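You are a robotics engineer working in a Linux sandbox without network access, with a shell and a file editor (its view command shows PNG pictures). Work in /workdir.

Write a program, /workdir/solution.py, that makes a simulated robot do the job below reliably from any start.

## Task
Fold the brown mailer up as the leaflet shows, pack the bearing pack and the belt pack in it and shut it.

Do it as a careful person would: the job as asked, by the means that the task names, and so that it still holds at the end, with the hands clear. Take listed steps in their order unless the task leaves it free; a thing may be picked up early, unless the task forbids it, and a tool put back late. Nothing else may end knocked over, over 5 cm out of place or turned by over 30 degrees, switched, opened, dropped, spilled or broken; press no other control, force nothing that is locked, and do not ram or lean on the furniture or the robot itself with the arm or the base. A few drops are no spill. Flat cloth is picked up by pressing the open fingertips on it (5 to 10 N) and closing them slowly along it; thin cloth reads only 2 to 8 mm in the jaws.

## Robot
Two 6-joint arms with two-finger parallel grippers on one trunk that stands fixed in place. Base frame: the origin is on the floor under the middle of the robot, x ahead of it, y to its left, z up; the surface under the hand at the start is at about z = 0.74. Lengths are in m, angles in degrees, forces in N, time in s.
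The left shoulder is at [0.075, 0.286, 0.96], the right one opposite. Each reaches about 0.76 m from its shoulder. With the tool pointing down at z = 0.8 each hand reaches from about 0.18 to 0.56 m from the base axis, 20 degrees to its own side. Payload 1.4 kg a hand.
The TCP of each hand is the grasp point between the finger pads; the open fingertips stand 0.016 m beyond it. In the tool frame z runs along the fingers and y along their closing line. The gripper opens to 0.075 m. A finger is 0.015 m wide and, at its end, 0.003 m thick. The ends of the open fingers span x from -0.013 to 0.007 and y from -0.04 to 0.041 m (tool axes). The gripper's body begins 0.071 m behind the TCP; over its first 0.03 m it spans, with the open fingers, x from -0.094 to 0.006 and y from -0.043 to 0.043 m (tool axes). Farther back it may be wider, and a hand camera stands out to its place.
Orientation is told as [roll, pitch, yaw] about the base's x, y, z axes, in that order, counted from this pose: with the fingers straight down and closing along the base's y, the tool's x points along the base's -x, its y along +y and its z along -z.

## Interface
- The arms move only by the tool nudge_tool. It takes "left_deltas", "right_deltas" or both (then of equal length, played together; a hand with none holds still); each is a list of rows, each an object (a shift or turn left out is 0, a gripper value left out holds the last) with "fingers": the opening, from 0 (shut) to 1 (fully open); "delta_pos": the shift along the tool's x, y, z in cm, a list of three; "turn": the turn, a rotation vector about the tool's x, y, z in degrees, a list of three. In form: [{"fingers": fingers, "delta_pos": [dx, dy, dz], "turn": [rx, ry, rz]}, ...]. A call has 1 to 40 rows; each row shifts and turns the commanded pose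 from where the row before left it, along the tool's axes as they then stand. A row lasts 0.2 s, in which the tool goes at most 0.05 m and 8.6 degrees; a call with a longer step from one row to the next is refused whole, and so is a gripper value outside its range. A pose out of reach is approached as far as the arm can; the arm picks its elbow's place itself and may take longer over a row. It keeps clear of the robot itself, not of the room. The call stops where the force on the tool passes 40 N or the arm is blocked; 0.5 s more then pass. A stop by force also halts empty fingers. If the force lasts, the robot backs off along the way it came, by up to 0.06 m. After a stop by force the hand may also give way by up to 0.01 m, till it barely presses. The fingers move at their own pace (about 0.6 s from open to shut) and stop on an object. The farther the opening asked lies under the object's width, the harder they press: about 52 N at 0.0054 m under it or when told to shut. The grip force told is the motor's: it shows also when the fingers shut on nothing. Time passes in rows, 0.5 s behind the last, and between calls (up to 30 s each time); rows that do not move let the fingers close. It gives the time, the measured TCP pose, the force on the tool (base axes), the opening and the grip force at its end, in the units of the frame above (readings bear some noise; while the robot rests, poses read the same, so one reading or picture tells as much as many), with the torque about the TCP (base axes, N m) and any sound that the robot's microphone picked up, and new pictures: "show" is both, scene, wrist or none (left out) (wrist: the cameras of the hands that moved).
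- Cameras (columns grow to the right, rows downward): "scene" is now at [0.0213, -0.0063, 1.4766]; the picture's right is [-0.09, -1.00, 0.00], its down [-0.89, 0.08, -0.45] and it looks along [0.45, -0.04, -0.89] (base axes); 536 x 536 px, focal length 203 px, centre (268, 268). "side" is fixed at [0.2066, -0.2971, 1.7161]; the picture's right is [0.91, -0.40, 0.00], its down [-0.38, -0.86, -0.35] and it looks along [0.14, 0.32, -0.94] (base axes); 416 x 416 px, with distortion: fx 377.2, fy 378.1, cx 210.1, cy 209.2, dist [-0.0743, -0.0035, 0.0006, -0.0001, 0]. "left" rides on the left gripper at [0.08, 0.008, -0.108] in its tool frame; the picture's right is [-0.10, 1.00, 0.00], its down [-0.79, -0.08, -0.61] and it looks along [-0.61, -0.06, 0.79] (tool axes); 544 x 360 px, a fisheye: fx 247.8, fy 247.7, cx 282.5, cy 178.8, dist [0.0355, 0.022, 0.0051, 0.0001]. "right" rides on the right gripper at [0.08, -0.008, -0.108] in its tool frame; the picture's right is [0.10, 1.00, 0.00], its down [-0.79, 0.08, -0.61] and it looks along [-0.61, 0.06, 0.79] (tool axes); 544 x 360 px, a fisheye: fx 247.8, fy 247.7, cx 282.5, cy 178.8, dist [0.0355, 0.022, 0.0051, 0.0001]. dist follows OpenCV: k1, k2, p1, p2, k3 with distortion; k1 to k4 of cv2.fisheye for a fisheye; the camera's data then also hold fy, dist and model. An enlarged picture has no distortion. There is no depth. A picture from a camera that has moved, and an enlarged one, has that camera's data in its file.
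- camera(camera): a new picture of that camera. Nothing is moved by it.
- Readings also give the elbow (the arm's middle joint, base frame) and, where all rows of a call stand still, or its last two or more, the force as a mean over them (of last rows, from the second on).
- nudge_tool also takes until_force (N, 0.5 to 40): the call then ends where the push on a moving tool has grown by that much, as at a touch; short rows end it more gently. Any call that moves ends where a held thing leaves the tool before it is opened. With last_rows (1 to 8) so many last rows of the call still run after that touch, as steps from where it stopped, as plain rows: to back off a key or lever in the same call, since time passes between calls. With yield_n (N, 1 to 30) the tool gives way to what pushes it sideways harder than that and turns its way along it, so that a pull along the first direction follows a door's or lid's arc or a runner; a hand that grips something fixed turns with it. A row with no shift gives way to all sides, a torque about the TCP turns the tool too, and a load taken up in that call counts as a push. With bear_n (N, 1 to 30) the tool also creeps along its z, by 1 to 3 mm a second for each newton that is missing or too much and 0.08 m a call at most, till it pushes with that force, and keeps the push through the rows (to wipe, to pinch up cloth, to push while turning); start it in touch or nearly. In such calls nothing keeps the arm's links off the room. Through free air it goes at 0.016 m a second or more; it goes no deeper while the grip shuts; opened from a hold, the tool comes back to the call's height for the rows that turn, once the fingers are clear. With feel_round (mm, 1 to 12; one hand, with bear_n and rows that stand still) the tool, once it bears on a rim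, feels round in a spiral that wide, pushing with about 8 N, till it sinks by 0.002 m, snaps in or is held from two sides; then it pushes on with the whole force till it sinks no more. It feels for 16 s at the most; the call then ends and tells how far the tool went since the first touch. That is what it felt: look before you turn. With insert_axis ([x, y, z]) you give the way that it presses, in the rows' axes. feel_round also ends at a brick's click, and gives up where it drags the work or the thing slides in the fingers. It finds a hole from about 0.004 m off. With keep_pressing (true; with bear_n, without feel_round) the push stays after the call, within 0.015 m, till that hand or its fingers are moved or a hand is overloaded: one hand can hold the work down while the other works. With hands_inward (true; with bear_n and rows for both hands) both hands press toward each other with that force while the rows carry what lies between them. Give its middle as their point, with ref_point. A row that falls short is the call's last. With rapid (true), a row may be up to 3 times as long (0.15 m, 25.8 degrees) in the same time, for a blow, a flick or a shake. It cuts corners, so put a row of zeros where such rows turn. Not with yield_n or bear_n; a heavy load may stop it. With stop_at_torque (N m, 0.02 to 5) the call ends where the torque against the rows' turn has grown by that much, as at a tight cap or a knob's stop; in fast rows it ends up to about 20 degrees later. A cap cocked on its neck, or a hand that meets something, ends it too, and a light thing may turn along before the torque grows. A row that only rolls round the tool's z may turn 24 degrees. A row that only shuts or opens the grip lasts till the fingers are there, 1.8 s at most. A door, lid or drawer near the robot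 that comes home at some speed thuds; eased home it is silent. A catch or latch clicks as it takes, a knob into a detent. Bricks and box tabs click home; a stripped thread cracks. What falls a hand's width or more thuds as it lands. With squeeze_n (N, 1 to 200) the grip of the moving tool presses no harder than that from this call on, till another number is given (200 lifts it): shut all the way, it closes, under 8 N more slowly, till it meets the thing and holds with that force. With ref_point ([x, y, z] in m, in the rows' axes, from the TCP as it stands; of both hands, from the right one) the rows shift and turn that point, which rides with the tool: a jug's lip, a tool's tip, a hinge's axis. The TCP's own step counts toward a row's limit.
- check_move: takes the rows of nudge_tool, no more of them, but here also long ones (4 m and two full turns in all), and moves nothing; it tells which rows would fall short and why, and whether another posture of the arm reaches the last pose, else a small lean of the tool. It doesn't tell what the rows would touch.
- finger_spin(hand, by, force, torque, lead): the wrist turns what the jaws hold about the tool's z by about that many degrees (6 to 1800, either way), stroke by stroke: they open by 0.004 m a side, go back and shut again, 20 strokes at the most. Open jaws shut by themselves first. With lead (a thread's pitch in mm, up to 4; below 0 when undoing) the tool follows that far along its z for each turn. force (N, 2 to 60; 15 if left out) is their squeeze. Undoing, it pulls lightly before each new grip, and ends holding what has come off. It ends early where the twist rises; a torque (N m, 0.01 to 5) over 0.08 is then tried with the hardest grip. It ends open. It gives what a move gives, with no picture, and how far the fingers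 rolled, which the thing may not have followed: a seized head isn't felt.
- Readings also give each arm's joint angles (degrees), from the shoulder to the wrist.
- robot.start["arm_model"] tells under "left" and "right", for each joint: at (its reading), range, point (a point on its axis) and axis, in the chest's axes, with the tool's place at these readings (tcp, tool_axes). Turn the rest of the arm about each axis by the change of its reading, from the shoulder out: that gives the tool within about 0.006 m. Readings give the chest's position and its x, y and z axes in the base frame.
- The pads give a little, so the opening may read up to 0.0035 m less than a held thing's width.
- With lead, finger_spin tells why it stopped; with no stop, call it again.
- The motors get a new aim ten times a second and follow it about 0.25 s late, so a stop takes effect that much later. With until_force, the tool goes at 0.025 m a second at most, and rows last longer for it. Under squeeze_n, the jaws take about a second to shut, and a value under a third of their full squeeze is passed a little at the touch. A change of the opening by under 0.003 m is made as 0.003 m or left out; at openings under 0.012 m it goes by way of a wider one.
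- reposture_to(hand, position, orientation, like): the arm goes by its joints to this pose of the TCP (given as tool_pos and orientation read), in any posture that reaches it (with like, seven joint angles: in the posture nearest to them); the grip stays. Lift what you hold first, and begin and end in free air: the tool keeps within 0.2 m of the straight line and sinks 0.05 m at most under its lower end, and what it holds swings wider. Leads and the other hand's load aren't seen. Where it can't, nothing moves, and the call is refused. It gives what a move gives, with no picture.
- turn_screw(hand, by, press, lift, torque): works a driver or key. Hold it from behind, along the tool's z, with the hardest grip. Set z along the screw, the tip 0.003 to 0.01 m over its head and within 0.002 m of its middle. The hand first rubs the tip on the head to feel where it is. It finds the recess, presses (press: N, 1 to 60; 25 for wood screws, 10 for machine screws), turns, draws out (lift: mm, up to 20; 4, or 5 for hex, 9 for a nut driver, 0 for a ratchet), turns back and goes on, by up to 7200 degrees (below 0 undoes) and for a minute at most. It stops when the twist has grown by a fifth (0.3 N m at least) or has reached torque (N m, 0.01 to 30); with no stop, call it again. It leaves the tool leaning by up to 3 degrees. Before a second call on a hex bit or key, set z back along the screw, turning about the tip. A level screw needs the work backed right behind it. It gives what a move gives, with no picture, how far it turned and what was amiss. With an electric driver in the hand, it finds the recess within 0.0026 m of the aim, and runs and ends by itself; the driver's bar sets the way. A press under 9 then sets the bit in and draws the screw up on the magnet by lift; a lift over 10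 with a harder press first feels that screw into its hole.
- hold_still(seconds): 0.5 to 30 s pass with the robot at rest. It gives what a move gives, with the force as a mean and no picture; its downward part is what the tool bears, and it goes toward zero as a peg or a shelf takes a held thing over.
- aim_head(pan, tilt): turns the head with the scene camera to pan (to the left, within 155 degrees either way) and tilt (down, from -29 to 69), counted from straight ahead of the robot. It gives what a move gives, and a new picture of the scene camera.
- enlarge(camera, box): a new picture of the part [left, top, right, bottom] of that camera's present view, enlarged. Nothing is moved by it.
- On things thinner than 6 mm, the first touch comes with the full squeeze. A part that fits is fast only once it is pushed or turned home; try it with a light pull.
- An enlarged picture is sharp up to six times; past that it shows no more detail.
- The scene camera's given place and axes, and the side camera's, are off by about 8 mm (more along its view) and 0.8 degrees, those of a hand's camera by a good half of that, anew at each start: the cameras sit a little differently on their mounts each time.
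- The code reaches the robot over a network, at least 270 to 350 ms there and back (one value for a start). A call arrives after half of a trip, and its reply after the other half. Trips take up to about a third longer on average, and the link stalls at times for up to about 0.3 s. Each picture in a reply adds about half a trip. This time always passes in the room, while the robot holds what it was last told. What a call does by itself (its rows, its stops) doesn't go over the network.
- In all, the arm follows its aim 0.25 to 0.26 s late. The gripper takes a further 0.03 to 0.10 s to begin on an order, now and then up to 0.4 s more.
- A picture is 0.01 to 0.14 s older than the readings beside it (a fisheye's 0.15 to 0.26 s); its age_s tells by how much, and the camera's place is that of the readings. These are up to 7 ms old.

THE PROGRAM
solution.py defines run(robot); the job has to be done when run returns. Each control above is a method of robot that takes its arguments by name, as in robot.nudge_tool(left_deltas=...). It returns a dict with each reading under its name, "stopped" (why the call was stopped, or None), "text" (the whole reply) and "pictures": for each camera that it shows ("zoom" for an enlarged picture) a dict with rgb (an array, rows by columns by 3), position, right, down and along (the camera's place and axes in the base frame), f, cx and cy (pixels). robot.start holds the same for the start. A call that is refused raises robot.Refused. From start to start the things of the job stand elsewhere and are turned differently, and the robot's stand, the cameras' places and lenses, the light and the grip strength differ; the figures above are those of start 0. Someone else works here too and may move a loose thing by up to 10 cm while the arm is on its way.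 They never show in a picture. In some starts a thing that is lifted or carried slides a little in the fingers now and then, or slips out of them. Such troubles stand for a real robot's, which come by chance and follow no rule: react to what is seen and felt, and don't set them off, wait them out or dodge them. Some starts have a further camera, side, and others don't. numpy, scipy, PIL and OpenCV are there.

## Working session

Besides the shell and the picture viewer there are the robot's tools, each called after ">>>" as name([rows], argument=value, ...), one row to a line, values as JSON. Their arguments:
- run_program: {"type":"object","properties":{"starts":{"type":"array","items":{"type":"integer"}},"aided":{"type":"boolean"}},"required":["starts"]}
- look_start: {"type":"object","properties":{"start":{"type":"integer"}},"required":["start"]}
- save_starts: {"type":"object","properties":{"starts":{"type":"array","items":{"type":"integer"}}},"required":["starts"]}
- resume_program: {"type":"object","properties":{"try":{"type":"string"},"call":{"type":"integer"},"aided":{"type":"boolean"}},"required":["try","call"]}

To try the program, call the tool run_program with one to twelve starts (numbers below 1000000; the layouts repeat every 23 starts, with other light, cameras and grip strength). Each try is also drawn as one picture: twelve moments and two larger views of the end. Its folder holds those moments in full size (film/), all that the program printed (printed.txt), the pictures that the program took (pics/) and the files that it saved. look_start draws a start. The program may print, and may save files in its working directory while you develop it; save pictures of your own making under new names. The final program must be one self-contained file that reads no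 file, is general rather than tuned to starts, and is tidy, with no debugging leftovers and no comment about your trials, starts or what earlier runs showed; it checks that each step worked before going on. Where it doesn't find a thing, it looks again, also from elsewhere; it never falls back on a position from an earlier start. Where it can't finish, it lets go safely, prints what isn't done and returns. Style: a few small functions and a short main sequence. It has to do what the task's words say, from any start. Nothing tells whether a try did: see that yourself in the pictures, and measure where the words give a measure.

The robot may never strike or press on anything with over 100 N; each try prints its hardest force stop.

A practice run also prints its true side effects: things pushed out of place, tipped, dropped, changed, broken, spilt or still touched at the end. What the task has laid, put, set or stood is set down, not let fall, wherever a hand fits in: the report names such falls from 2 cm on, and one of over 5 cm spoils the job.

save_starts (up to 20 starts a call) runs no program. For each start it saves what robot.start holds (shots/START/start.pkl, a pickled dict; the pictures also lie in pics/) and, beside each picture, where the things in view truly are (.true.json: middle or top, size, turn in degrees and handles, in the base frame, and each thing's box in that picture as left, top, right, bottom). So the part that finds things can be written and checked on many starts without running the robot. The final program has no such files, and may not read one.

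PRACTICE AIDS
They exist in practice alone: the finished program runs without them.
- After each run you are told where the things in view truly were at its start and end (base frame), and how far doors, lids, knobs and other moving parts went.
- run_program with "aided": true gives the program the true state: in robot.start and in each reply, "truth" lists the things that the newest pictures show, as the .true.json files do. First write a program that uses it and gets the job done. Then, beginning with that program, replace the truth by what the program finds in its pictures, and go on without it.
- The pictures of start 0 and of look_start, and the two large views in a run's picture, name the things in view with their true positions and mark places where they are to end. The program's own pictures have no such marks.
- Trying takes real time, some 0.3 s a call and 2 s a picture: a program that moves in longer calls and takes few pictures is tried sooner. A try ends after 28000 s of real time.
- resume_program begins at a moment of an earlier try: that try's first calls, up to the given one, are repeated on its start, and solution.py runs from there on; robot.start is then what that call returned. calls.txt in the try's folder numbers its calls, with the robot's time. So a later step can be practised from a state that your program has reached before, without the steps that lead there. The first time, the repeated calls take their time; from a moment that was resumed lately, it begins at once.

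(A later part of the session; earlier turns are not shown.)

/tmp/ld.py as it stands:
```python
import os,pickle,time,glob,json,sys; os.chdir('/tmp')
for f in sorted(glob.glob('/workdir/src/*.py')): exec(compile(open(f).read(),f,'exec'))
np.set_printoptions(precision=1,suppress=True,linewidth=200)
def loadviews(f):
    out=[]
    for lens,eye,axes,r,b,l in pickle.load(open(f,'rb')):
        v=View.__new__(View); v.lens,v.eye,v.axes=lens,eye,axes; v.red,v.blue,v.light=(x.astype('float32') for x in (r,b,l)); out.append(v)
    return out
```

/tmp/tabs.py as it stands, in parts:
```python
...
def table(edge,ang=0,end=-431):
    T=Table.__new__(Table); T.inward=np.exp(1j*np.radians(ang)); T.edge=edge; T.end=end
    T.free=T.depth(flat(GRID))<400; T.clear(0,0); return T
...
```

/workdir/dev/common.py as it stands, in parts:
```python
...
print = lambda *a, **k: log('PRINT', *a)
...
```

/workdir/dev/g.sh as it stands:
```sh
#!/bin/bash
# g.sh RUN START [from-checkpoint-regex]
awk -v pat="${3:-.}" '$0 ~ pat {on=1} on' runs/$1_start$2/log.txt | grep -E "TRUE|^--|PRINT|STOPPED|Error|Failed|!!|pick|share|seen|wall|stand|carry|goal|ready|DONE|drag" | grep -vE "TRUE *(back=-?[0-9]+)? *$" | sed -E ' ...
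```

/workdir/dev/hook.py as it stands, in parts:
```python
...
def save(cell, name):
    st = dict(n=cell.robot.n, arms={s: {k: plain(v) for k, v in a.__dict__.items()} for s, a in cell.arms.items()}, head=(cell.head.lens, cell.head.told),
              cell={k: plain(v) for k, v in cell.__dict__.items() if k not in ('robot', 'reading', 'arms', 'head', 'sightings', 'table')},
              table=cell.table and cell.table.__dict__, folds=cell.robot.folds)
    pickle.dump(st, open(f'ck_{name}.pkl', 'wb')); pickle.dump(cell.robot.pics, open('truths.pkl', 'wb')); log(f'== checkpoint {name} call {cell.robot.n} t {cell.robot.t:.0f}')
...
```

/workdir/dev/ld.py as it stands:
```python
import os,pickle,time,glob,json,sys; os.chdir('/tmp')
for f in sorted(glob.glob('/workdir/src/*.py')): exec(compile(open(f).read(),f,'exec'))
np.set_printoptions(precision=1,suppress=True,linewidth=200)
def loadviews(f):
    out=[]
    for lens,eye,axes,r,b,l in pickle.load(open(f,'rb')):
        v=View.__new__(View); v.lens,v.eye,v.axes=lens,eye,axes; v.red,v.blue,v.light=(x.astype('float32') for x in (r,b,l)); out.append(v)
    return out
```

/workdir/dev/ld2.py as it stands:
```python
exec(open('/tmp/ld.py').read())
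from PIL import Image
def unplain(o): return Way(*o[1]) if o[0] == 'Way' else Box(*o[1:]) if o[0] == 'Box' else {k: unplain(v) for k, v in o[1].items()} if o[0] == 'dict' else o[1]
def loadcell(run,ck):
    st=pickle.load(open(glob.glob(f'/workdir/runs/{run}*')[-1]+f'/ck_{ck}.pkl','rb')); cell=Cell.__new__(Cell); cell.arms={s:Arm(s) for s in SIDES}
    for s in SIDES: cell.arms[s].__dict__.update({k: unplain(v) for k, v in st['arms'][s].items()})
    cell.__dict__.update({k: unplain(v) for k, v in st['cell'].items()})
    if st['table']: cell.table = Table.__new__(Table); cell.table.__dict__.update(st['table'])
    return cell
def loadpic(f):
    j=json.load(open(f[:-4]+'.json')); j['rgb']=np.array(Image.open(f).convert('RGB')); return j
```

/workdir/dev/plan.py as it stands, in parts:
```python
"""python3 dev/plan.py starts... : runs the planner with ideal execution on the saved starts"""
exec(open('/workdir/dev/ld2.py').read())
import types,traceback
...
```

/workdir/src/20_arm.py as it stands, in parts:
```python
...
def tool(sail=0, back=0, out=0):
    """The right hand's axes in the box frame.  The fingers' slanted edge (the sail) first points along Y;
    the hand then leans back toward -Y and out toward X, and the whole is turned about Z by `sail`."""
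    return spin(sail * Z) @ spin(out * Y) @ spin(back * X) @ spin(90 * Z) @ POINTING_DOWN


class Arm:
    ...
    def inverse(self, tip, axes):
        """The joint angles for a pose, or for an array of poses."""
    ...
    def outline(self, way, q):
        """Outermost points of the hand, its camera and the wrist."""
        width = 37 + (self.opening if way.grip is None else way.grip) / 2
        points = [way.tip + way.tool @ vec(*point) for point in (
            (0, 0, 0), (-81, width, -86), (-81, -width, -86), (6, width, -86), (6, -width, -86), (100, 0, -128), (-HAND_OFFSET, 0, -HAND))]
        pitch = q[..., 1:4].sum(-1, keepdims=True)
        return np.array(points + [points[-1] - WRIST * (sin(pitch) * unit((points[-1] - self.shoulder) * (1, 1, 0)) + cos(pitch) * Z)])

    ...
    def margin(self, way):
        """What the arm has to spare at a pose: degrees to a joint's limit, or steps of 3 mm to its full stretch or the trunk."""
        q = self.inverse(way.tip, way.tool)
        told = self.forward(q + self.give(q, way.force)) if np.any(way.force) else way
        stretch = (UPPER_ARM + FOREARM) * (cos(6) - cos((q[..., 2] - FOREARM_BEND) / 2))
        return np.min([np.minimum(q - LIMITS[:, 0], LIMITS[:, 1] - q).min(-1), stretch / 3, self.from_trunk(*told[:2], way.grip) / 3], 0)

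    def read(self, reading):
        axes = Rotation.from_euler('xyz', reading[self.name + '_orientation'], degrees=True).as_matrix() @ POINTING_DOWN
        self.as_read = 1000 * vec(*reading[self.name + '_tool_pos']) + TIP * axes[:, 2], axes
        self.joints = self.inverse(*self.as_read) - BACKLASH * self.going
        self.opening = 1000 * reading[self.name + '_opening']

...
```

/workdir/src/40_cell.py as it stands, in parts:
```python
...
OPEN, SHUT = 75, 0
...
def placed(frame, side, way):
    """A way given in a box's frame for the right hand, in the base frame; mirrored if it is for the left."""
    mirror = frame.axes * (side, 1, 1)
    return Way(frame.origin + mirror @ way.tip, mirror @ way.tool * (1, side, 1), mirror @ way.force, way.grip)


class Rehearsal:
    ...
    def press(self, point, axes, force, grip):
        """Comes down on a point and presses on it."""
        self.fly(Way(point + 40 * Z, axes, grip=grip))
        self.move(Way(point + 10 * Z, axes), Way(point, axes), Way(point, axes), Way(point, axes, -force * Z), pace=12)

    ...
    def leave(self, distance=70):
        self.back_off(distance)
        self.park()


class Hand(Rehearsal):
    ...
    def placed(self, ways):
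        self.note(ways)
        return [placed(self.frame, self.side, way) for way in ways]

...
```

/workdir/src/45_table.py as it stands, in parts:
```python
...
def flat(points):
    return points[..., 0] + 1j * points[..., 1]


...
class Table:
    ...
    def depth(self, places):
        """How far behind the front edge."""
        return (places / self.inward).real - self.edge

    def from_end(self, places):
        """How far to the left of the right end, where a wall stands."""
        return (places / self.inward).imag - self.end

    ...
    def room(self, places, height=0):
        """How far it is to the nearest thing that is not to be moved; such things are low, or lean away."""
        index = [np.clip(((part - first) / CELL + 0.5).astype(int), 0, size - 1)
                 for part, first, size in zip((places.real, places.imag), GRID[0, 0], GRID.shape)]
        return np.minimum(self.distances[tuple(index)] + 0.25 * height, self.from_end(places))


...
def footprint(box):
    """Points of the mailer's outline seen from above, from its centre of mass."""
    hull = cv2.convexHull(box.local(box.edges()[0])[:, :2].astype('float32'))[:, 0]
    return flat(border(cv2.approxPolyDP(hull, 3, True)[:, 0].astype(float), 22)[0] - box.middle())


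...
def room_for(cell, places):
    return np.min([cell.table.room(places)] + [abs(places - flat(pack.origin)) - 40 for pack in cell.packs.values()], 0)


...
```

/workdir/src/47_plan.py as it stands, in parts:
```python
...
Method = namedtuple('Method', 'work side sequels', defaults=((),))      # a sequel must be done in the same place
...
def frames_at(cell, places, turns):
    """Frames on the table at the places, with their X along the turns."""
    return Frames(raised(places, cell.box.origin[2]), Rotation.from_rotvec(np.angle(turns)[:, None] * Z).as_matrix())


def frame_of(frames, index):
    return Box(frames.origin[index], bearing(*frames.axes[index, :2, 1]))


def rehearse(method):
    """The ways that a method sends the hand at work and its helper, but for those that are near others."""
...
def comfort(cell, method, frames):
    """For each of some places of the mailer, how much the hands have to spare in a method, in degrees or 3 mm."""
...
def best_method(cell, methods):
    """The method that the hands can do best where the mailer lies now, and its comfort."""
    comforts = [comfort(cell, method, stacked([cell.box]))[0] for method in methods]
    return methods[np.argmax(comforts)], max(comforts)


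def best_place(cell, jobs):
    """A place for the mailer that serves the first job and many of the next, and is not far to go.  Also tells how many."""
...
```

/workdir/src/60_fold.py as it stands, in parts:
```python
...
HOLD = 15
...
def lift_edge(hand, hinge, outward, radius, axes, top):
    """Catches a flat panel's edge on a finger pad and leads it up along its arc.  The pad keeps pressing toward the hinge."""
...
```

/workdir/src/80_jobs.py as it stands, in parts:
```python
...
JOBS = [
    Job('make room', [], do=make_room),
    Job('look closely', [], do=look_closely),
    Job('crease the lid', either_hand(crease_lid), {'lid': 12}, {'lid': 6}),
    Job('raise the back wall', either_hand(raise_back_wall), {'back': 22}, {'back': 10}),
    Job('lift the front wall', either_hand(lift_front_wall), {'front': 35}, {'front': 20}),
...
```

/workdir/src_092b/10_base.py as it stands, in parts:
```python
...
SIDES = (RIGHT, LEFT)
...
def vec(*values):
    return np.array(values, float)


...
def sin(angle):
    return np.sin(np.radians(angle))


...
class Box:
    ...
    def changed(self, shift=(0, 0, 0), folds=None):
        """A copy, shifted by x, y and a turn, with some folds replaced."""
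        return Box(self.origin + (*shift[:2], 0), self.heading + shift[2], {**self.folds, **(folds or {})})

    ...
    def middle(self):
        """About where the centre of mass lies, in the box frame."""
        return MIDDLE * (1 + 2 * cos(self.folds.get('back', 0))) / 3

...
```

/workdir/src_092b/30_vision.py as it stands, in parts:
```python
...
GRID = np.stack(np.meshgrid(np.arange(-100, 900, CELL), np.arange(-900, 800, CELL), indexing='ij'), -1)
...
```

```bash
cd /workdir; W=170 dev/g.sh 093 47 "lift the front"; awk '/fold the front wall up fold_front_wall/{on=1} on' runs/093_start47/log.txt | head -40 | cut -c1-170;  ls runs/093_start47/pics | tail -24 | grep png; cat dev/pic.py
```

```text
-- lift the front wall lift_front_wall -1 6
 [118] TRUE [0.343, -0.016, 0.741] -39.0 tilt 0 back=17 front=34
 seen [344.9 -17.2 743.5] -38.4 front=34
-- fold the front wall up fold_front_wall -1 6
 [128] TRUE [0.343, -0.016, 0.742] -39.0 tilt 0 back=17 front=80 frontEL=-24 frontER=-24
 seen [344.6 -16.7 743.5] -38.6 front=81
 goal [400.2 1.7 743.5] 0 9
 carry
 [135] TRUE [0.405, 0.003, 0.759] 0.0 tilt 19 
 seen [424.5 -0.3 743.5] 0.2 lid=39 back=-26
 carry
PRINT fold the back wall up: the right hand does not hold the card as it should
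 [141] TRUE [0.42, 0.009, 0.76] -1.0 tilt 21 front=78
STOPPED (1)
 raise Failed(f'the {self.arm.name} hand does not hold the card as it should')
<run_path>.Failed: the right hand does not hold the card as it should
 raise Failed('the mailer is not where, or not folded as, it should be')
<run_path>.Failed: the mailer is not where, or not folded as, it should be
-- fold the front wall up fold_front_wall -1 6
== checkpoint pre5_118 call 118 t 285
119 290s r aim [-14.  30.  45.] err [ 0.8 -3.1 -1.6] F [ 5. -1.  1.] o 0.0 
120 292s r aim [-14.  30.   5.] err [10.7 -4.1 -5.5] F [-1. -1. 22.] o 0.0 
121 298s l aim [ -20. -124.   14.] err [ 1.5 -3.3 -2.5] F [-1.  0.  2.] o 0.0 
122 305s l aim [-20. -12.  19.] err [-2.4 -2.9  3.3] F [ -2. -14.  21.] o 0.0 
123 308s l aim [-20. -71.  41.] err [-1.1 -2.1 -3.6] F [ 1.  5. -4.] o 0.0 
124 310s l aim [ -60. -105.   88.] err [-1.1 -1.7 -3.9] F [ 3. -0. -4.] o 0.0 
126 318s r aim [49. 30. 95.] err [-0.6 -1.7  0.9] F [-5.  1.  0.] o 0.0 
  [128] TRUE [0.343, -0.016, 0.742] -39.0 tilt 0 back=17 front=80 frontEL=-24 frontER=-24
  seen [344.6 -16.7 743.5] -38.6 front=81
== checkpoint j5 call 128 t 321
  goal [400.2   1.7 743.5] 0 9
  carry
129 329s l aim [-52. -53. 108.] err [-1.6  0.2 -1.7] F [ 2. -7.  0.] o 62.1 
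130 332s l aim [-38. -53.  34.] err [-1.  -5.   1.5] F [ 1. -8.  2.] o 2.5 g 55
131 333s l aim [-38. -53.  34.] err [-1.  -3.9  1.3] F [ 0. -7.  2.] o 2.5 g 55
132 336s l aim [-45. -33.  34.] err [-3.8  2.7  0.5] F [-3.  5.  1.] o 2.5 g 56
133 339s l aim [-52. -53. 108.] err [-1.9  1.2 -2.1] F [ 1. -2. -4.] o 61.8 
  [135] TRUE [0.405, 0.003, 0.759] 0.0 tilt 19 
  seen [424.5  -0.3 743.5] 0.2 lid=39 back=-26
  carry
136 348s r aim [ 52. -53. 108.] err [ 1.3 -2.9 -1.7] F [ 4. -8.  0.] o 61.6 
137 352s r aim [ 38. -53.  34.] err [-1.9  3.9  4.1] F [ 3. -2.  4.] o 9.0 g 55
PRINT fold the back wall up: the right hand does not hold the card as it should
138 355s r aim [123. -48. 149.] err [-1.4  0.4 -0.1] F [-1. -0. -3.] o 49.0 
  [141] TRUE [0.42, 0.009, 0.76] -1.0 tilt 21 front=78
  [142] TRUE 
  [143] TRUE 
  [144] TRUE 
  [145] TRUE 
STOPPED (1)
    ~~~~~~~~~~~~~~~^^^
  File "solution.py", line 832, in check_grip
    raise Failed(f'the {self.arm.name} hand does not hold the card as it should')
<run_path>.Failed: the right hand does not hold the card as it should

During handling of the above exception, another exception occurred:

Traceback (most recent call last):
111_left.png
125_zoom.png
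136_zoom.png
150_zoom.png
162_zoom.png
170_zoom.png
177_zoom.png
178_scene.png
179_zoom.png
180_scene.png
181_zoom.png
182_zoom.png
"""python3 dev/pic.py RUN c1,c2,..|a-b [cols w] : zoom pictures by call number -> /tmp/a.png"""
import sys,glob,os,numpy as np
from PIL import Image,ImageDraw
def bycall(run,kind='zoom'):
    d=glob.glob(f'/workdir/runs/{run}*')[0]
    calls=[int(l.split()[0].strip(':')) for l in open(d+'/calls.txt') if 'enlarge' in l]; pics=sorted(glob.glob(d+'/pics/*_zoom.png'))
    return dict(zip(calls[-len(pics):],pics))
if __name__=='__main__':
    items=[]; args=sys.argv[1:]
    while args and not (args[0].isdigit() and len(args[0])==1):
        m=bycall(args[0])
        for part in args[1].split(','):
            a,_,b=part.partition('-'); items+=[(f'{args[0][-2:]}:{n}',f) for n,f in m.items() if int(a)<=n<=int(b or a)]
        args=args[2:]
    cols=int(args[0]) if args else 3; w=int(args[1]) if len(args)>1 else 480
    W=Image.new('RGB',(cols*w,w*-(-len(items)//cols)))
    for k,(n,f) in enumerate(items):
        i=Image.open(f).convert('RGB'); i=i.resize((w,int(i.height*w/i.width)),Image.LANCZOS)
        a=np.array(i)/255.; i=Image.fromarray((np.clip(a*1.25,0,1)**0.75*255).astype('uint8'))
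        ImageDraw.Draw(i).text((3,3),n,fill=(255,255,0)); W.paste(i,((k%cols)*w,k//cols*w))
    W.save('/tmp/a.png'); print([n for n,_ in items])
```

```bash
cd /workdir; python3 dev/pic.py 093_start57 140-161 093_start47 127-143 3 520; sed -n '/^def on_front_wall/,/^def push_ear/p' src/62_sides.py | head -60; head -30 src/62_sides.py
```

```text
['57:141', '57:151', '57:161', '47:128', '47:135', '47:141', '47:143']
def on_front_wall(shift=(0, 0, 0), grip=None, force=0):
    return Way(vec(38, -53, 34.5) + shift, tool(90, 38, 1), -force * Z, grip)


ABOVE_FRONT_WALL = on_front_wall((14, 0, 74), 62)


def hold_front_wall(holder, force=10):
    holder.fly(ABOVE_FRONT_WALL)
    holder.pinch(on_front_wall(-3 * Y), on_front_wall())
    holder.move(on_front_wall(force=force))


def release_front_wall(holder):
    holder.move(on_front_wall(), on_front_wall(grip=62), on_front_wall(), ABOVE_FRONT_WALL)
    holder.park()


def push_ear(hand, end, start, over, reach, axes_at):
def on_front_wall(shift=(0, 0, 0), grip=None, force=0):
    return Way(vec(38, -53, 34.5) + shift, tool(90, 38, 1), -force * Z, grip)


ABOVE_FRONT_WALL = on_front_wall((14, 0, 74), 62)


def hold_front_wall(holder, force=10):
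    holder.fly(ABOVE_FRONT_WALL)
    holder.pinch(on_front_wall(-3 * Y), on_front_wall())
    holder.move(on_front_wall(force=force))


def release_front_wall(holder):
    holder.move(on_front_wall(), on_front_wall(grip=62), on_front_wall(), ABOVE_FRONT_WALL)
    holder.park()


def push_ear(hand, end, start, over, reach, axes_at):
    """Sweeps the shut fingers round the hinge of the front (-1) or the back (+1) ear."""
    def behind(angle, radius=reach, out=0, force=0):
        wall = 85 if end < 0 else 80
        up, inward = swung(0, end * Y, 1, wall), swung(0, end * Y, 0, wall, 1)
        along, push = cos(angle) * X + sin(angle) * inward, cos(angle) * inward - sin(angle) * X
        return Way(vec(85 + out, end * 52.5, 1.5 + out / 3) + 22 * up + radius * along - 4 * push, axes_at(angle), force * push, SHUT)

    rest = 0.6 * over - 25
    hand.fly(behind(start, 52, 75))
    hand.move(behind(start, 52, 30), behind(start, 52),
              *[behind(angle, force=np.interp(angle, (10, 70, 130, 168), (0, 1.4, 1.6, 2.4))) for angle in np.linspace(start + 10, over, 18)])
```

View /tmp/a.png

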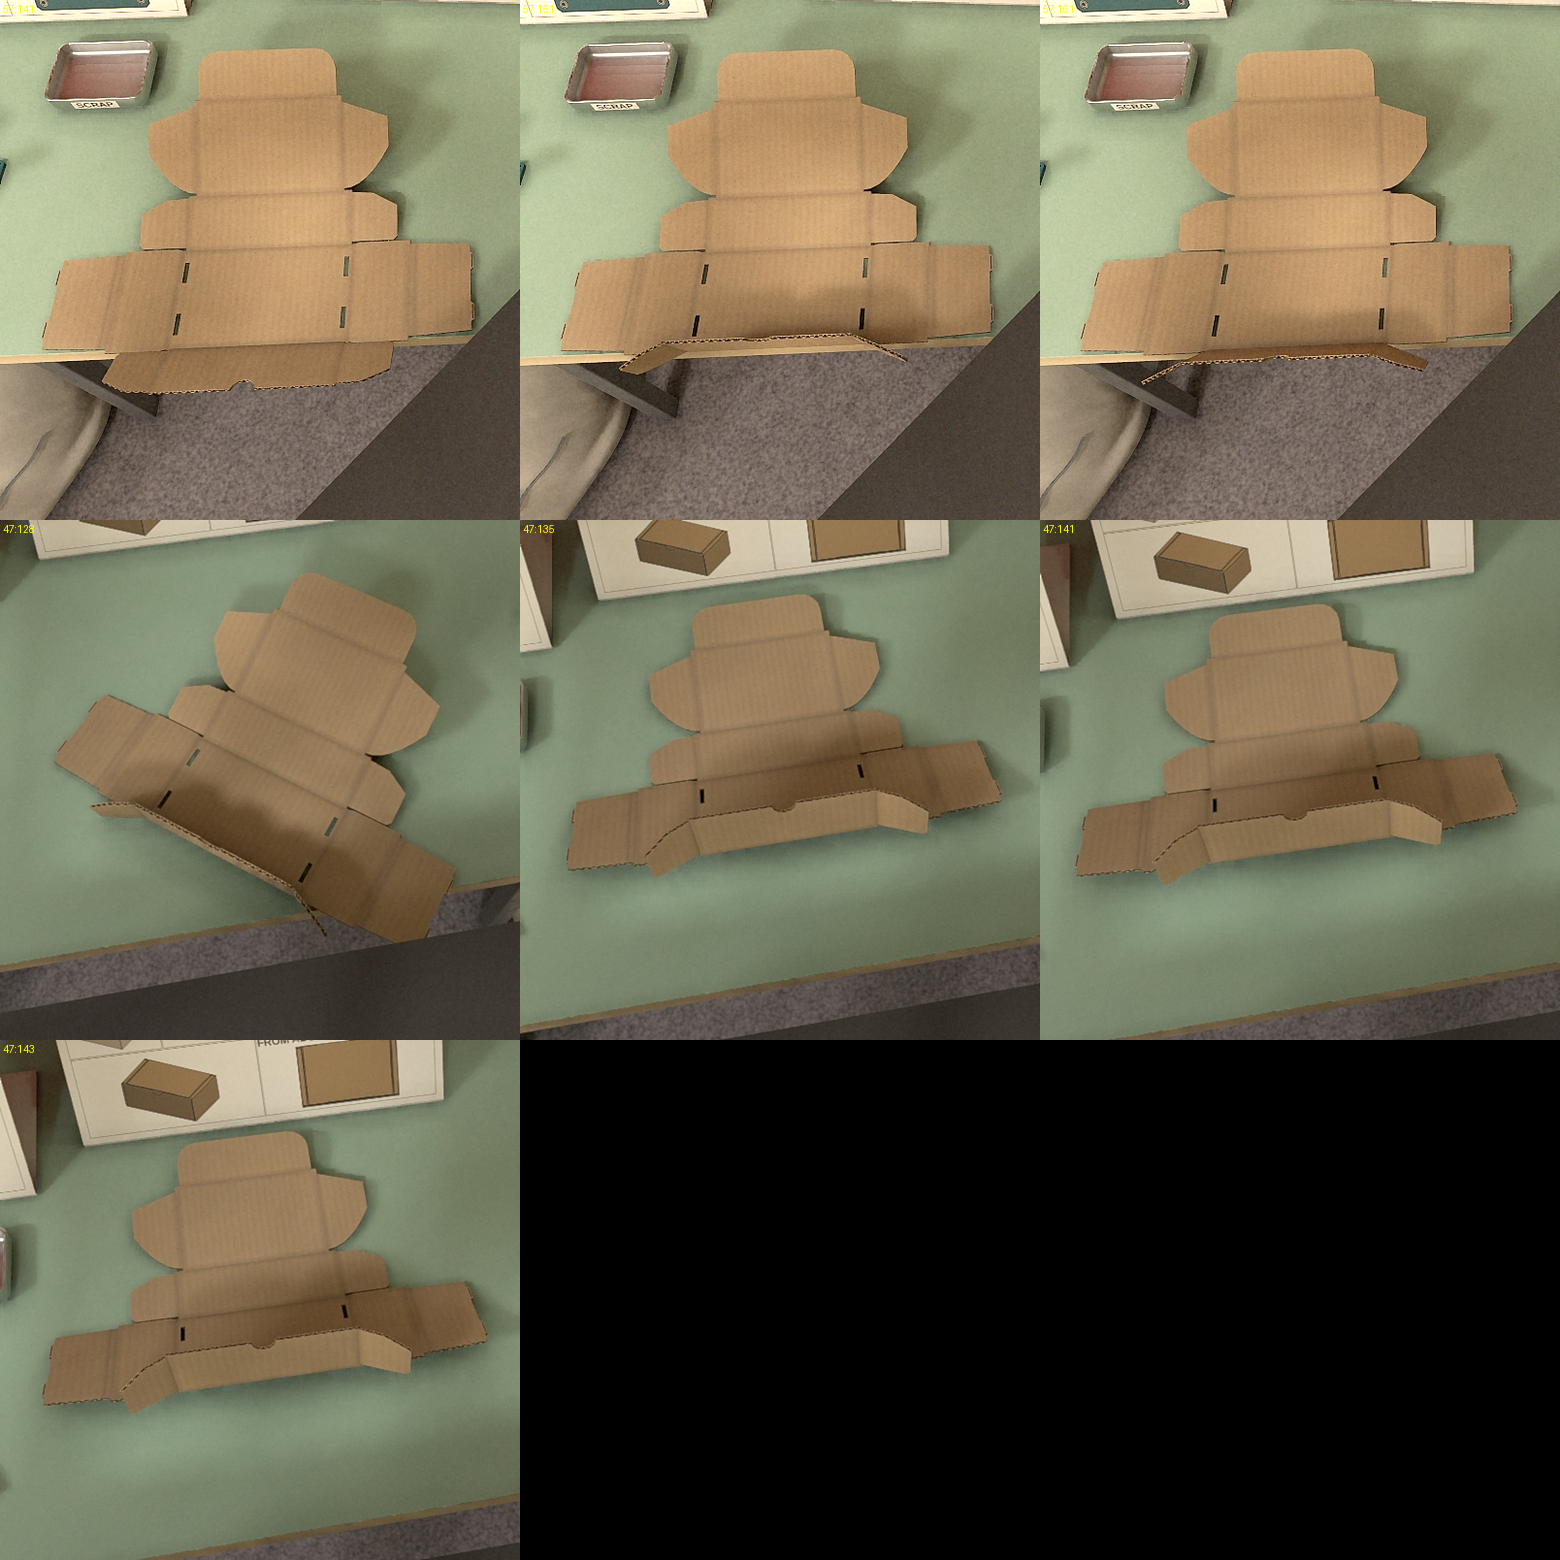

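```bash
cd /workdir; cat dev/plan.py; cat > /tmp/t2.py <<'E'
exec(open('/workdir/dev/ld2.py').read())
for run in ('093_start68','093_start57'):
    cell=loadcell(run,'cal'); t=cell.table; print(run,t.edge,np.angle(t.inward,deg=True),t.end, [a.opening for a in cell.arms.values()])
    trial=copy.copy(cell); trial.packs={}; jobs=[j for j in JOBS if j.methods]
    while jobs:
        try: goal,count=best_place(trial,jobs)
        except Failed as e: print('FAIL',jobs[0].name); goal,count=trial.box,1
        trial.box=goal; print(goal.origin,round(goal.heading),'depth',round(t.depth(flat(goal.origin))),[(j.name,round(best_method(trial,j.methods)[1],1)) for j in jobs[:count]])
        trial.box, jobs = goal.changed(folds={name: fold for job in jobs[:count] for name, fold in job.folds.items()}), jobs[count:]
    im=np.zeros(t.distances.shape+(3,),'uint8'); im[...,2]=150*(t.distances>0); im[(abs(t.depth(flat(GRID))) < 2) | (abs(t.from_end(flat(GRID))) < 2)] = (255, 0, 0)
    Image.fromarray(im[::-1,::-1]).save(f'/tmp/{run}.png')
Image.fromarray(np.hstack([np.array(Image.open(f'/tmp/093_start{s}.png')) for s in (68,57)])).save('/tmp/a.png')
E
python3 /tmp/t2.py
```

```text
"""python3 dev/plan.py starts... : runs the planner with ideal execution on the saved starts"""
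exec(open('/workdir/dev/ld2.py').read())
import types,traceback
REF=loadcell('081_start6','cal'); RT=REF.table
def truth(s):
    T={}
    for f in glob.glob(f'/workdir/shots/{s}/pics/*.true.json'):
        t=json.load(open(f)); T.update({e['name']:e for e in (t['things'] if isinstance(t,dict) else t)})
    return T
def frame(e,off=90): return Box((*1000*vec(*e['centre'][:2]),740),e['yaw']+off)
SKEW={11:(283,-382),13:(333,-382),14:(283,-382),22:(333,-382)}
def world(s):
    T=truth(s); box=frame(T['brown mailer']); own=glob.glob(f'/workdir/runs/{{08[1-9],09,1}}*_start{s}/ck_cal.pkl')
    own=[f for f in sorted(glob.glob(f'/workdir/runs/*_start{s}/ck_cal.pkl')) if f.split('/')[3]>='081']
    if own: tab=loadcell(own[-1].split('/')[3],'cal').table
    else:
        vs=[View(loadpic(f)) for f in glob.glob(f'/workdir/shots/{s}/pics/*.png') if 'side' not in f and os.path.exists(f[:-4]+'.true.json')]
        green=cv2.morphologyEx(np.any([is_table(*from_above(v,740)) for v in vs if v.lens['model']!='fisheye'],0).astype('uint8'),cv2.MORPH_OPEN,np.ones((9,9)))>0
        tab=Table.__new__(Table); tab.inward=np.exp(1j*np.radians(-45 if s in(11,13,14,22) else 0)); G=flat(GRID[green])/tab.inward; near=abs(flat(GRID[green])-flat(box.origin))<450
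        tab.edge=np.percentile(G.real[near],0.2); tab.end=np.percentile(G.imag[near],0.1)
        if s not in (11,13,14,22):
            tab.edge={3:233,5:183,9:233,10:283,2:233,18:233,8:183,4:183,20:183,0:233,1:233,7:233,12:233,6:283,16:283,17:283,19:283,15:333,21:333}.get(s,183+50*round((tab.edge-183)/50)); tab.end=-429 if s in(0,4,17,20) else -479
        else: tab.edge,tab.end=SKEW[s]
        P=flat(GRID); Q=(RT.edge+tab.depth(P)+1j*(RT.end+tab.from_end(P)))*RT.inward
        tab.free=(RT.room(Q)>0)|(tab.depth(P)<8); tab.clear(0,0)
    return box,{n:frame(T[n]) for n in PACKS},tab
class Sim(Cell):
    def __init__(s,start):
        s.parked_swing={1:-68*(start in SKEW),-1:0}; s.arms={k:Arm(k) for k in SIDES}; s.box,s.packs,s.table=world(start); s.sounds=[]; s.out=[]; s.worst=99
        for k,a in s.arms.items(): a.opening=0; a.aim=s.parking(k); a.joints=a.solve(a.aim)
        for p in s.packs.values(): s.table.clear(flat(p.origin),70)
    def play(s,steps,**k):
        for side,st in steps.items():
            a=s.arms[side]
            for w in st:
                s.worst=min(s.worst,a.margin(w))
                if w.grip is not None: a.opening=w.grip
            a.aim=st[-1]; a.joints=a.solve(a.aim)
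    def track(s,*a,**k):
        if 'lid' in a and 'back' in a and s.box.folds.get('back',0)>60 and s.box.folds['lid']>4: s.box.folds['lid']-=6
    def look_from_hand(s,side): pass
    def withdraw(s): s.park(*SIDES)
find_blank=lambda c:None; calibrate=lambda c,s:c.out.append(' cal%d'%sum(c.arms[s].margin(placed(Box((*(c.arms[s].shoulder+unit(t:=(c.box.point(MIDDLE)-c.arms[s].shoulder)*(1,1,0))*np.clip(np.linalg.norm(t)-30,360,450))[:2],740),bearing(*t[:2])-40*s),s,Way(vec(*p),a,grip=75)))>2 for p,a in LOOKOUTS))
Arm.learn_lag=lambda *a:None; Hand.check_grip=lambda *a:None; check_hold=lambda *a:None; find_packs=lambda *a:True; look_for_pack=lambda *a:None; is_lid_down=lambda c:True
Hand.heard=lambda h,s:len(h.ways)>45
is_packed=lambda c,n: n in c.packs and np.linalg.norm(c.packs[n].origin-c.box.origin)<60
_d,_c,_b,_p=drag_toward,carry_toward,bring_within_reach,pick_up
def drag_toward(c,g): c.out.append('d'); _d(c,g)
def carry_toward(c,g): c.out.append('c'); _c(c,g)
def pick_up(c,n,side,lean,*a): c.out.append(f' P({n[:4]},{"RL"[side<0]},{lean})'); _p(c,n,side,lean,*a)
_w=draw_pack
def draw_pack(h,o=None):
    _w(h)
    if isinstance(h,Hand): h.cell.out.append(' DRAW'); p=min(h.cell.packs.values(),key=lambda p:np.linalg.norm(p.origin-h.frame.origin)); p.origin=h.frame.point((75*h.side,0,0))
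def bring_within_reach(c,jobs):
    m=_b(c,jobs); c.out.append(f' {len(JOBS)-len(jobs)}{"RL"[m.side<0]}:{best_method(c,jobs[0].methods)[1]:.0f}'); return m
def sim(start):
    c=Sim(start); t=time.time(); T=c.table
    head=f'{start} e{T.edge:.0f} a{np.degrees(np.angle(T.inward)):.0f} end{T.end:.0f}:'
    try:
        for i,job in enumerate(JOBS):
            c.worst=99; job.do(c,JOBS[i:])
            if c.worst<0: c.out.append(f'[!{c.worst:.0f}]')
            if 'tuck' in job.folds: c.box.folds['tuck']=55
            if job.name.startswith('fold the back'): c.box.folds['lid']=10
    except Failed as e: c.out.append(f' FAILED {job.name}: {e} '+'>'.join(f.name for f in traceback.extract_tb(e.__traceback__)[2:]))
    except Exception: c.out.append(traceback.format_exc()[-600:])
    print(head,''.join(c.out),f'({time.time()-t:.0f}s)',flush=True); return c
if __name__=='__main__':
    for s in sys.argv[1:]: sim(int(s))
093_start68 335.4791249750797 -45.75 -373.9817672859439 [0.0, 0.0]
FAIL crease the lid
[ 451.2 -404.2  743.6] 173 depth 269 [('crease the lid', np.float64(-13.2))]
[ 413.4 -100.5  743.6] -16 depth 25 [('raise the back wall', np.float64(12.6)), ('lift the front wall', np.float64(16.2))]
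[ 440.6 -185.7  743.6] -16 depth 105 [('fold the front wall up', np.float64(20.0)), ('fold the back wall up', np.float64(8.8)), ('fold two ears in', np.float64(8.8))]
[ 405.7 -149.9  743.6] 4 depth 55 [('fold two ears in', np.float64(13.7))]
[ 448.  -164.6  743.6] -16 depth 95 [('lift a side flap', np.float64(11.4)), ('roll a side wall in', np.float64(11.4)), ('lift a side flap', np.float64(20.0))]
[ 469.3 -157.8  743.6] 14 depth 105 [('roll a side wall in', np.float64(8.1)), ('belt pack', np.float64(20.0)), ('bearing pack', np.float64(20.0))]
[ 406.1 -121.6  743.6] -6 depth 35 [('fold the tuck flap', np.float64(8.9))]
[ 420.  -135.9  743.6] -6 depth 55 [('fold the wings', np.float64(6.2))]
[ 419.7 -164.2  743.6] 4 depth 75 [('shut the lid', np.float64(14.2))]
093_start57 284.2610291468307 -44.25 -378.30930694696235 [0.0, 0.0]
[320.  -86.  741.1] -34 depth 5 [('crease the lid', np.float64(13.8))]
[390.9 -99.2 741.1] -24 depth 65 [('raise the back wall', np.float64(13.0)), ('lift the front wall', np.float64(15.5)), ('fold the front wall up', np.float64(14.3))]
[ 384.5 -148.8  741.1] -24 depth 95 [('fold the back wall up', np.float64(12.0))]
[ 447.8 -126.8  741.1] -14 depth 125 [('fold two ears in', np.float64(14.0))]
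[ 419.6 -127.2  741.1] 6 depth 105 [('fold two ears in', np.float64(14.2)), ('lift a side flap', np.float64(15.3))]
[419.2 -98.9 741.1] -4 depth 85 [('roll a side wall in', np.float64(8.0)), ('lift a side flap', np.float64(20.0)), ('roll a side wall in', np.float64(7.8)), ('belt pack', np.float64(20.0)), ('bearing pack', np.float64(20.0)), ('fold the tuck flap', np.float64(10.1)), ('fold the wings', np.float64(13.5)), ('shut the lid', np.float64(13.5))]
```

View /tmp/a.png

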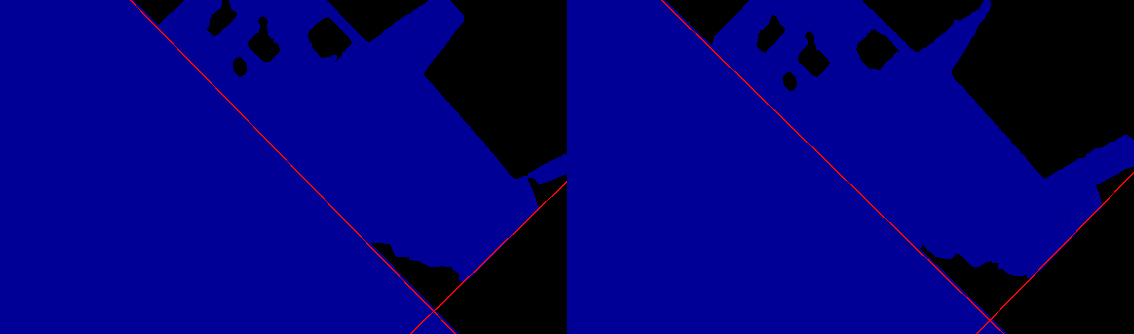

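```bash
cd /workdir; cat > /tmp/t3.py <<'E'
exec(open('/workdir/dev/ld2.py').read())
from functools import partial
cell=loadcell('093_start68','cal'); cell.packs={}; table=cell.table; box=cell.box
depth, along, turn = (part.ravel() for part in np.meshgrid(np.arange(-45, 330, 10), np.arange(100, 800, 20), np.arange(-180, 180, 10)))
origins, turns = (table.edge + depth + 1j * (table.end + along)) * table.inward, table.inward * np.exp(1j * np.radians(turn - 90))
centres = origins + turns * flat(box.middle())
free = (np.min([room_for(cell, centres + turns * point) for point in footprint(box)], 0) > 16) & (table.depth(centres) > 45)
fr=frames_at(cell, origins[free], turns[free])
for sail in (90,70,50,30,0,110):
  for side in SIDES:
    m=Method(partial(crease_lid,sail=sail),side); c=comfort(cell,m,fr); i=c.argmax(); b=frame_of(fr,i)
    lim=[]
    for s,w in rehearse(m):
        p=placed(b,s,w); a=cell.arms[s]; q=a.inverse(p.tip,p.tool)
        pts=a.outline(p,q); lim.append((round(float(a.margin(p)),1),round(float(table.room(flat(pts),pts[:,2]-743).min()/3),1),s,tuple(w.tip.round()),tuple(q.round())))
    lim.sort(key=lambda l:min(l[:2]))
    print(sail,side,c.max().round(1),(c>4).sum(),b.origin,round(b.heading),depth[free][i],str(lim[0]).replace('np.float64',''))
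E
python3 /tmp/t3.py
```

```text
90 1 2.2 0 [ 327.9 -156.   743.6] -26 5 (2.2, 55.3, 1, ((28.0), (244.0), (126.0)), ((-0.0), (60.0), (36.0), (85.0), (73.0), (-64.0)))
90 -1 -0.9 0 [ 281.9 -424.1  743.6] -26 165 (-0.9, 5.1, -1, ((10.0), (254.0), (44.0)), ((60.0), (85.0), (14.0), (79.0), (73.0), (-54.0)))
70 1 7.1 2 [ 306.2 -191.   743.6] -16 15 (7.1, 58.1, 1, ((23.0), (238.0), (126.0)), ((0.0), (53.0), (49.0), (75.0), (74.0), (-52.0)))
70 -1 -0.9 0 [ 281.9 -424.1  743.6] -26 165 (-0.9, 3.3, -1, ((3.0), (255.0), (44.0)), ((60.0), (85.0), (14.0), (73.0), (75.0), (-34.0)))
50 1 11.7 38 [ 277.2 -247.2  743.6] 24 35 (11.7, 71.8, 1, ((16.0), (233.0), (126.0)), ((15.0), (48.0), (58.0), (72.0), (74.0), (-58.0)))
50 -1 -0.9 0 [ 281.9 -424.1  743.6] -26 165 (-0.9, 4.0, -1, ((-3.0), (258.0), (44.0)), ((60.0), (85.0), (14.0), (69.0), (80.0), (-13.0)))
30 1 16.8 66 [ 277.2 -247.2  743.6] 24 35 (16.8, 57.7, 1, ((-7.0), (264.0), (43.0)), ((19.0), (54.0), (66.0), (50.0), (78.0), (-34.0)))
30 -1 -0.9 0 [ 281.9 -424.1  743.6] -26 165 (-0.9, 7.7, -1, ((-7.0), (264.0), (43.0)), ((61.0), (85.0), (14.0), (66.0), (87.0), (6.0)))
0 1 17.0 79 [ 277.2 -247.2  743.6] 24 35 (17.0, 47.2, 1, ((30.0), (274.0), (42.0)), ((16.0), (54.0), (67.0), (45.0), (88.0), (-8.0)))
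0 -1 -0.9 0 [ 281.9 -424.1  743.6] -26 165 (-0.9, 6.8, -1, ((30.0), (274.0), (42.0)), ((60.0), (85.0), (14.0), (69.0), (98.0), (33.0)))
110 1 -0.9 0 [ 396.1 -340.7  743.6] -76 185 (-0.9, 54.7, -1, ((0.0), (88.0), (45.0)), ((58.0), (85.0), (14.0), (84.0), (54.0), (-111.0)))
110 -1 -0.9 0 [ 324.5 -410.5  743.6] -16 185 (-0.9, 9.5, -1, ((17.0), (255.0), (44.0)), ((55.0), (85.0), (14.0), (84.0), (73.0), (-70.0)))
```

```bash
cd /workdir; cat > /tmp/t3.py <<'E'
exec(open('/workdir/dev/ld2.py').read())
from functools import partial
def crease_lid(hand, holder, sail=90, back=15, off=70, x=10):
    holder.press(vec(0, 88, 5), tool(90, 35, -10), HOLD, SHUT)
    lift_edge(hand, vec(x, 110.5, 1.5), Y, 154, tool(sail, back, 8 * sin(sail)), 42)
    hand.leave(off)
    holder.leave()
cell=loadcell('093_start68','cal'); cell.packs={}; table=cell.table; box=cell.box
depth, along, turn = (part.ravel() for part in np.meshgrid(np.arange(5, 330, 10), np.arange(100, 800, 20), np.arange(-180, 180, 10)))
origins, turns = (table.edge + depth + 1j * (table.end + along)) * table.inward, table.inward * np.exp(1j * np.radians(turn - 90))
centres = origins + turns * flat(box.middle())
free = (np.min([room_for(cell, centres + turns * point) for point in footprint(box)], 0) > 16) & (table.depth(centres) > 45)
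fr=frames_at(cell, origins[free], turns[free])
for kw in (dict(),dict(off=35),dict(back=25),dict(back=25,off=35),dict(back=33,off=35),dict(back=33,off=35,x=30),dict(back=25,off=35,sail=80),dict(back=25,off=35,sail=70)):
    side=1
    m=Method(partial(crease_lid,**kw),side); c=comfort(cell,m,fr); i=c.argmax(); b=frame_of(fr,i)
    lim=[]
    for s,w in rehearse(m):
        p=placed(b,s,w); a=cell.arms[s]; q=a.inverse(p.tip,p.tool)
        pts=a.outline(p,q); lim.append((round(float(a.margin(p)),1),round(float(table.room(flat(pts),pts[:,2]-743).min()/3),1),s,tuple(w.tip.round()),tuple(q.round())))
    lim.sort(key=lambda l:min(l[:2]))
    print(kw,c.max().round(1),(c>4).sum(),(c>8).sum(),b.origin,round(b.heading),depth[free][i],str(lim[0]).replace('np.float64',''))
E
python3 /tmp/t3.py; for s in 46 47 48 50 54 56 57 64 65 67; do echo $s $(W=100 dev/g.sh 093 $s | grep -A3 -m1 "^-- crease" | grep -E "^--|seen" | tr '\n' ' ') $(grep -c "PRINT" runs/093_start$s/log.txt); done
```

```text
{} 2.2 0 0 [ 327.9 -156.   743.6] -26 5 (2.2, 55.3, 1, ((28.0), (244.0), (126.0)), ((-0.0), (60.0), (36.0), (85.0), (73.0), (-64.0)))
{'off': 35} 4.0 0 0 [ 327.9 -156.   743.6] -26 5 (4.0, 41.2, 1, ((10.0), (254.0), (44.0)), ((1.0), (67.0), (41.0), (72.0), (73.0), (-62.0)))
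{'back': 25} 5.8 3 0 [ 306.2 -191.   743.6] -16 15 (5.8, 62.0, 1, ((40.0), (243.0), (122.0)), ((-4.0), (55.0), (46.0), (81.0), (64.0), (-78.0)))
{'back': 25, 'off': 35} 7.2 3 0 [ 306.2 -191.   743.6] -16 15 (7.2, 75.8, -1, ((0.0), (88.0), (45.0)), ((54.0), (65.0), (49.0), (36.0), (69.0), (-49.0)))
{'back': 33, 'off': 35} 7.2 6 0 [ 306.2 -191.   743.6] -16 15 (7.2, 75.8, -1, ((0.0), (88.0), (45.0)), ((54.0), (65.0), (49.0), (36.0), (69.0), (-49.0)))
{'back': 33, 'off': 35, 'x': 30} 7.2 6 0 [ 320.5 -177.1  743.6] -16 15 (7.2, 48.3, 1, ((30.0), (254.0), (44.0)), ((-5.0), (64.0), (49.0), (68.0), (56.0), (-77.0)))
{'back': 25, 'off': 35, 'sail': 80} 7.6 12 0 [ 320.5 -177.1  743.6] -16 15 (7.6, 39.9, 1, ((7.0), (254.0), (44.0)), ((0.0), (63.0), (50.0), (63.0), (64.0), (-61.0)))
{'back': 25, 'off': 35, 'sail': 70} 10.1 34 8 [ 277.2 -247.2  743.6] 24 35 (10.1, 55.9, 1, ((3.0), (255.0), (44.0)), ((14.0), (60.0), (55.0), (68.0), (64.0), (-79.0)))
46 -- crease the lid crease_lid -1 7 -- crease the lid crease_lid -1 8 seen [351.6 26.9 742.4] 38.5 lid=8 2
47 -- crease the lid crease_lid 1 8 -- crease the lid crease_lid 1 8 seen [343.4 -16.7 743.5] -37.4 lid=6 -- raise the back wall raise_back_wall 1 9 1
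48 -- crease the lid crease_lid -1 11 -- crease the lid crease_lid -1 11 seen [357.3 34.3 742.6] 42.5 lid=8 0
50 -- crease the lid crease_lid -1 4 -- crease the lid crease_lid -1 4 seen [347.3 32.9 740.6] 36.7 lid=8 0
54 -- crease the lid crease_lid 1 10 -- crease the lid crease_lid 1 10 seen [351.3 -35.3 742.6] -43.1 lid=6 0
56 -- crease the lid crease_lid -1 10 -- crease the lid crease_lid -1 10 seen [362.6 27. 741.9] 44.0 lid=8 0
57 -- crease the lid crease_lid 1 10 -- crease the lid crease_lid 1 10 seen [ 324.2 -100.4 743. ] -37.4 lid=8 5
64 -- crease the lid crease_lid -1 8 -- crease the lid crease_lid -1 8 seen [349.4 36.8 741.7] 38.3 lid=8 0
65 -- crease the lid crease_lid 1 15 -- crease the lid crease_lid 1 14 seen [344.5 -23.4 743.5] -45.7 lid=8 0
67 -- crease the lid crease_lid -1 5 -- crease the lid crease_lid -1 5 seen [359.7 39.3 743.2] 38.4 lid=8 1
```

```bash
cd /workdir; for s in 46 48 50 54 56 64 65 67; do echo "== $s"; grep -E "PRINT|DONE|!!" runs/093_start$s/log.txt | cut -c1-200; done; cat dev/f.py; cat dev/mk.py
```

```text
== 46
  !! 50 stopped in row 4 (left hand): the held thing left the tool; the commanded pose is now the measured one ['stopped in row 4 (left hand): the held thing left the tool; the commanded pose is now t
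PRINT make room: the bearing pack is not in the hand
PRINT roll a side wall in: the result is not as it should be
  !! 321 None ['heard: click, click']
  !! 352 stopped in row 5 (left hand): the held thing left the tool; the commanded pose is now the measured one ['stopped in row 5 (left hand): the held thing left the tool; the commanded pose is now 
  !! 353 None ['heard: click, click']
ALL DONE 470 1216s
== 48
  !! 258 stopped in row 5 (right hand): the held thing left the tool; the commanded pose is now the measured one ['stopped in row 5 (right hand): the held thing left the tool; the commanded pose is no
  !! 262 None ['heard: click, click']
  !! 293 stopped in row 5 (left hand): the held thing left the tool; the commanded pose is now the measured one ['stopped in row 5 (left hand): the held thing left the tool; the commanded pose is now 
  !! 294 None ['heard: click, click']
  !! 400 stopped in row 27 (left hand): the held thing left the tool; the commanded pose is now the measured one ['stopped in row 27 (left hand): the held thing left the tool; the commanded pose is no
ALL DONE 412 1051s
== 50
  !! 296 stopped in row 5 (right hand): the held thing left the tool; the commanded pose is now the measured one ['stopped in row 5 (right hand): the held thing left the tool; the commanded pose is no
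  !! 300 None ['heard: click, click']
  !! 328 stopped in row 5 (left hand): the held thing left the tool; the commanded pose is now the measured one ['stopped in row 5 (left hand): the held thing left the tool; the commanded pose is now 
  !! 331 stopped in row 5 (left hand): the held thing left the tool; the commanded pose is now the measured one ['stopped in row 5 (left hand): the held thing left the tool; the commanded pose is now 
  !! 332 None ['heard: click, click']
ALL DONE 451 1172s
== 54
  !! 262 None ['heard: click, click']
  !! 290 stopped in row 5 (left hand): the held thing left the tool; the commanded pose is now the measured one ['stopped in row 5 (left hand): the held thing left the tool; the commanded pose is now 
  !! 294 stopped in row 1 (left hand): the held thing left the tool; the commanded pose is now the measured one ['stopped in row 1 (left hand): the held thing left the tool; the commanded pose is now 
  !! 299 None ['heard: click, click']
  !! 405 stopped in row 28 (left hand): the held thing left the tool; the commanded pose is now the measured one ['stopped in row 28 (left hand): the held thing left the tool; the commanded pose is no
ALL DONE 417 1042s
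== 56
  !! 282 stopped in row 5 (right hand): the held thing left the tool; the commanded pose is now the measured one ['stopped in row 5 (right hand): the held thing left the tool; the commanded pose is no
  !! 304 None ['heard: click, click']
  !! 335 stopped in row 5 (left hand): the held thing left the tool; the commanded pose is now the measured one ['stopped in row 5 (left hand): the held thing left the tool; the commanded pose is now 
  !! 336 None ['heard: click, click']
ALL DONE 460 1206s
== 64
  !! 236 None ['heard: click, click']
  !! 265 stopped in row 5 (left hand): the held thing left the tool; the commanded pose is now the measured one ['stopped in row 5 (left hand): the held thing left the tool; the commanded pose is now 
  !! 271 None ['heard: click, click']
ALL DONE 396 1023s
== 65
  !! 288 stopped in row 5 (right hand): the held thing left the tool; the commanded pose is now the measured one ['stopped in row 5 (right hand): the held thing left the tool; the commanded pose is no
  !! 289 None ['heard: click, click']
  !! 320 stopped in row 5 (left hand): the held thing left the tool; the commanded pose is now the measured one ['stopped in row 5 (left hand): the held thing left the tool; the commanded pose is now 
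  !! 322 None ['heard: click, click']
ALL DONE 439 1149s
== 67
PRINT make room: the bearing pack is not in the hand
  !! 264 None ['heard: click, click']
  !! 299 stopped in row 5 (left hand): the held thing left the tool; the commanded pose is now the measured one ['stopped in row 5 (left hand): the held thing left the tool; the commanded pose is now 
  !! 303 None ['heard: click, click']
ALL DONE 420 1071s
SPLIT.update(fold_back_wall=5, bend_on=4); PEEK |= {'push_ear', 'shut_lid', 'roll_flat_flap', 'roll_curled_flap'}
def run(robot): full(begin(robot))
"""python3 dev/mk.py experiment.py [RUN checkpoint] -> solution.py (dev build)"""
import sys,glob,base64,zlib,pickle
src=''.join(open(f).read() for f in sorted(glob.glob('/workdir/src/*.py')))
state='None'
if len(sys.argv)>2:
    run=glob.glob(f'/workdir/runs/{sys.argv[2]}*')[-1]; raw=open(f'{run}/ck_{sys.argv[3]}.pkl','rb').read()
    state=repr(base64.b64encode(zlib.compress(raw)).decode()); print('resume',run.split('/')[-1],'call',pickle.loads(raw)['n'])
out=src+open('/workdir/dev/hook.py').read()+f'\nSTATE = {state}\n'+open('/workdir/dev/common.py').read()+open(sys.argv[1]).read()
compile(out,'solution.py','exec'); open('/workdir/solution.py','w').write(out)
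if len(sys.argv)>2:
    import os,types,traceback; os.chdir('/tmp'); g={}; exec(compile(out,'solution.py','exec'),g)
    import numpy as np,itertools; BP=np.array(list(itertools.product((-90,6),(-57,57),(-86,-112)))+list(itertools.product((72,104),(-22,22),(-110,-145)))); lowest=[99]
    worst=[99,None]; said=[]
    def play(self,steps,**kw):
        for s,st in steps.items():
            a=self.arms[s]
            for w in st:
                m=a.margin(w)
                low=(w.tip+BP@w.tool.T)[:,2].min()-740
                if low<lowest[0]: lowest[:]=round(low),a.name,self.box.local(w.tip).round()
                if m<worst[0]: worst[:]=m,(a.name,self.box.local(w.tip).round())
            a.aim=st[-1]; a.joints=a.solve(a.aim)
            g_=[w.grip for w in st if w.grip is not None]
            if g_: a.opening=g_[-1]
    def check(self,side,ways):
        for w in ways:
            m=self.arms[side].margin(w)
            if m<2 and not said.append(1) and len(said)<5: print('UNREACHABLE',self.arms[side].name,self.box.local(w.tip).round(),self.arms[side].solve(w).round(), 'line',[f.lineno for f in traceback.extract_stack() if f.filename=='solution.py'])
    C=g['Cell']; C.play=play; C.check_reach=check; C.look=C.overview=C.track=C.look_from_hand=lambda *a,**k:None; g['drag_toward']=lambda c,goal:setattr(c,'box',Box_(goal.origin,goal.heading,c.box.folds)); Box_=g['Box']; g['find_packs']=g['look_for_pack']=lambda *a:True; flip=itertools.cycle((False,True)); g['is_packed']=lambda *a:next(flip); g['save']=g['J']=g['check_hold']=lambda *a,**k:None; g['Arm'].learn_lag=g['Hand'].check_grip=lambda *a:None
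    try: g['run'](types.SimpleNamespace(start={},Refused=Exception))
    except Exception: print('DRY:',traceback.format_exc()[-500:])
    print('dry run: worst margin %.0f'%worst[0],worst[1],'lowest body',lowest)
```

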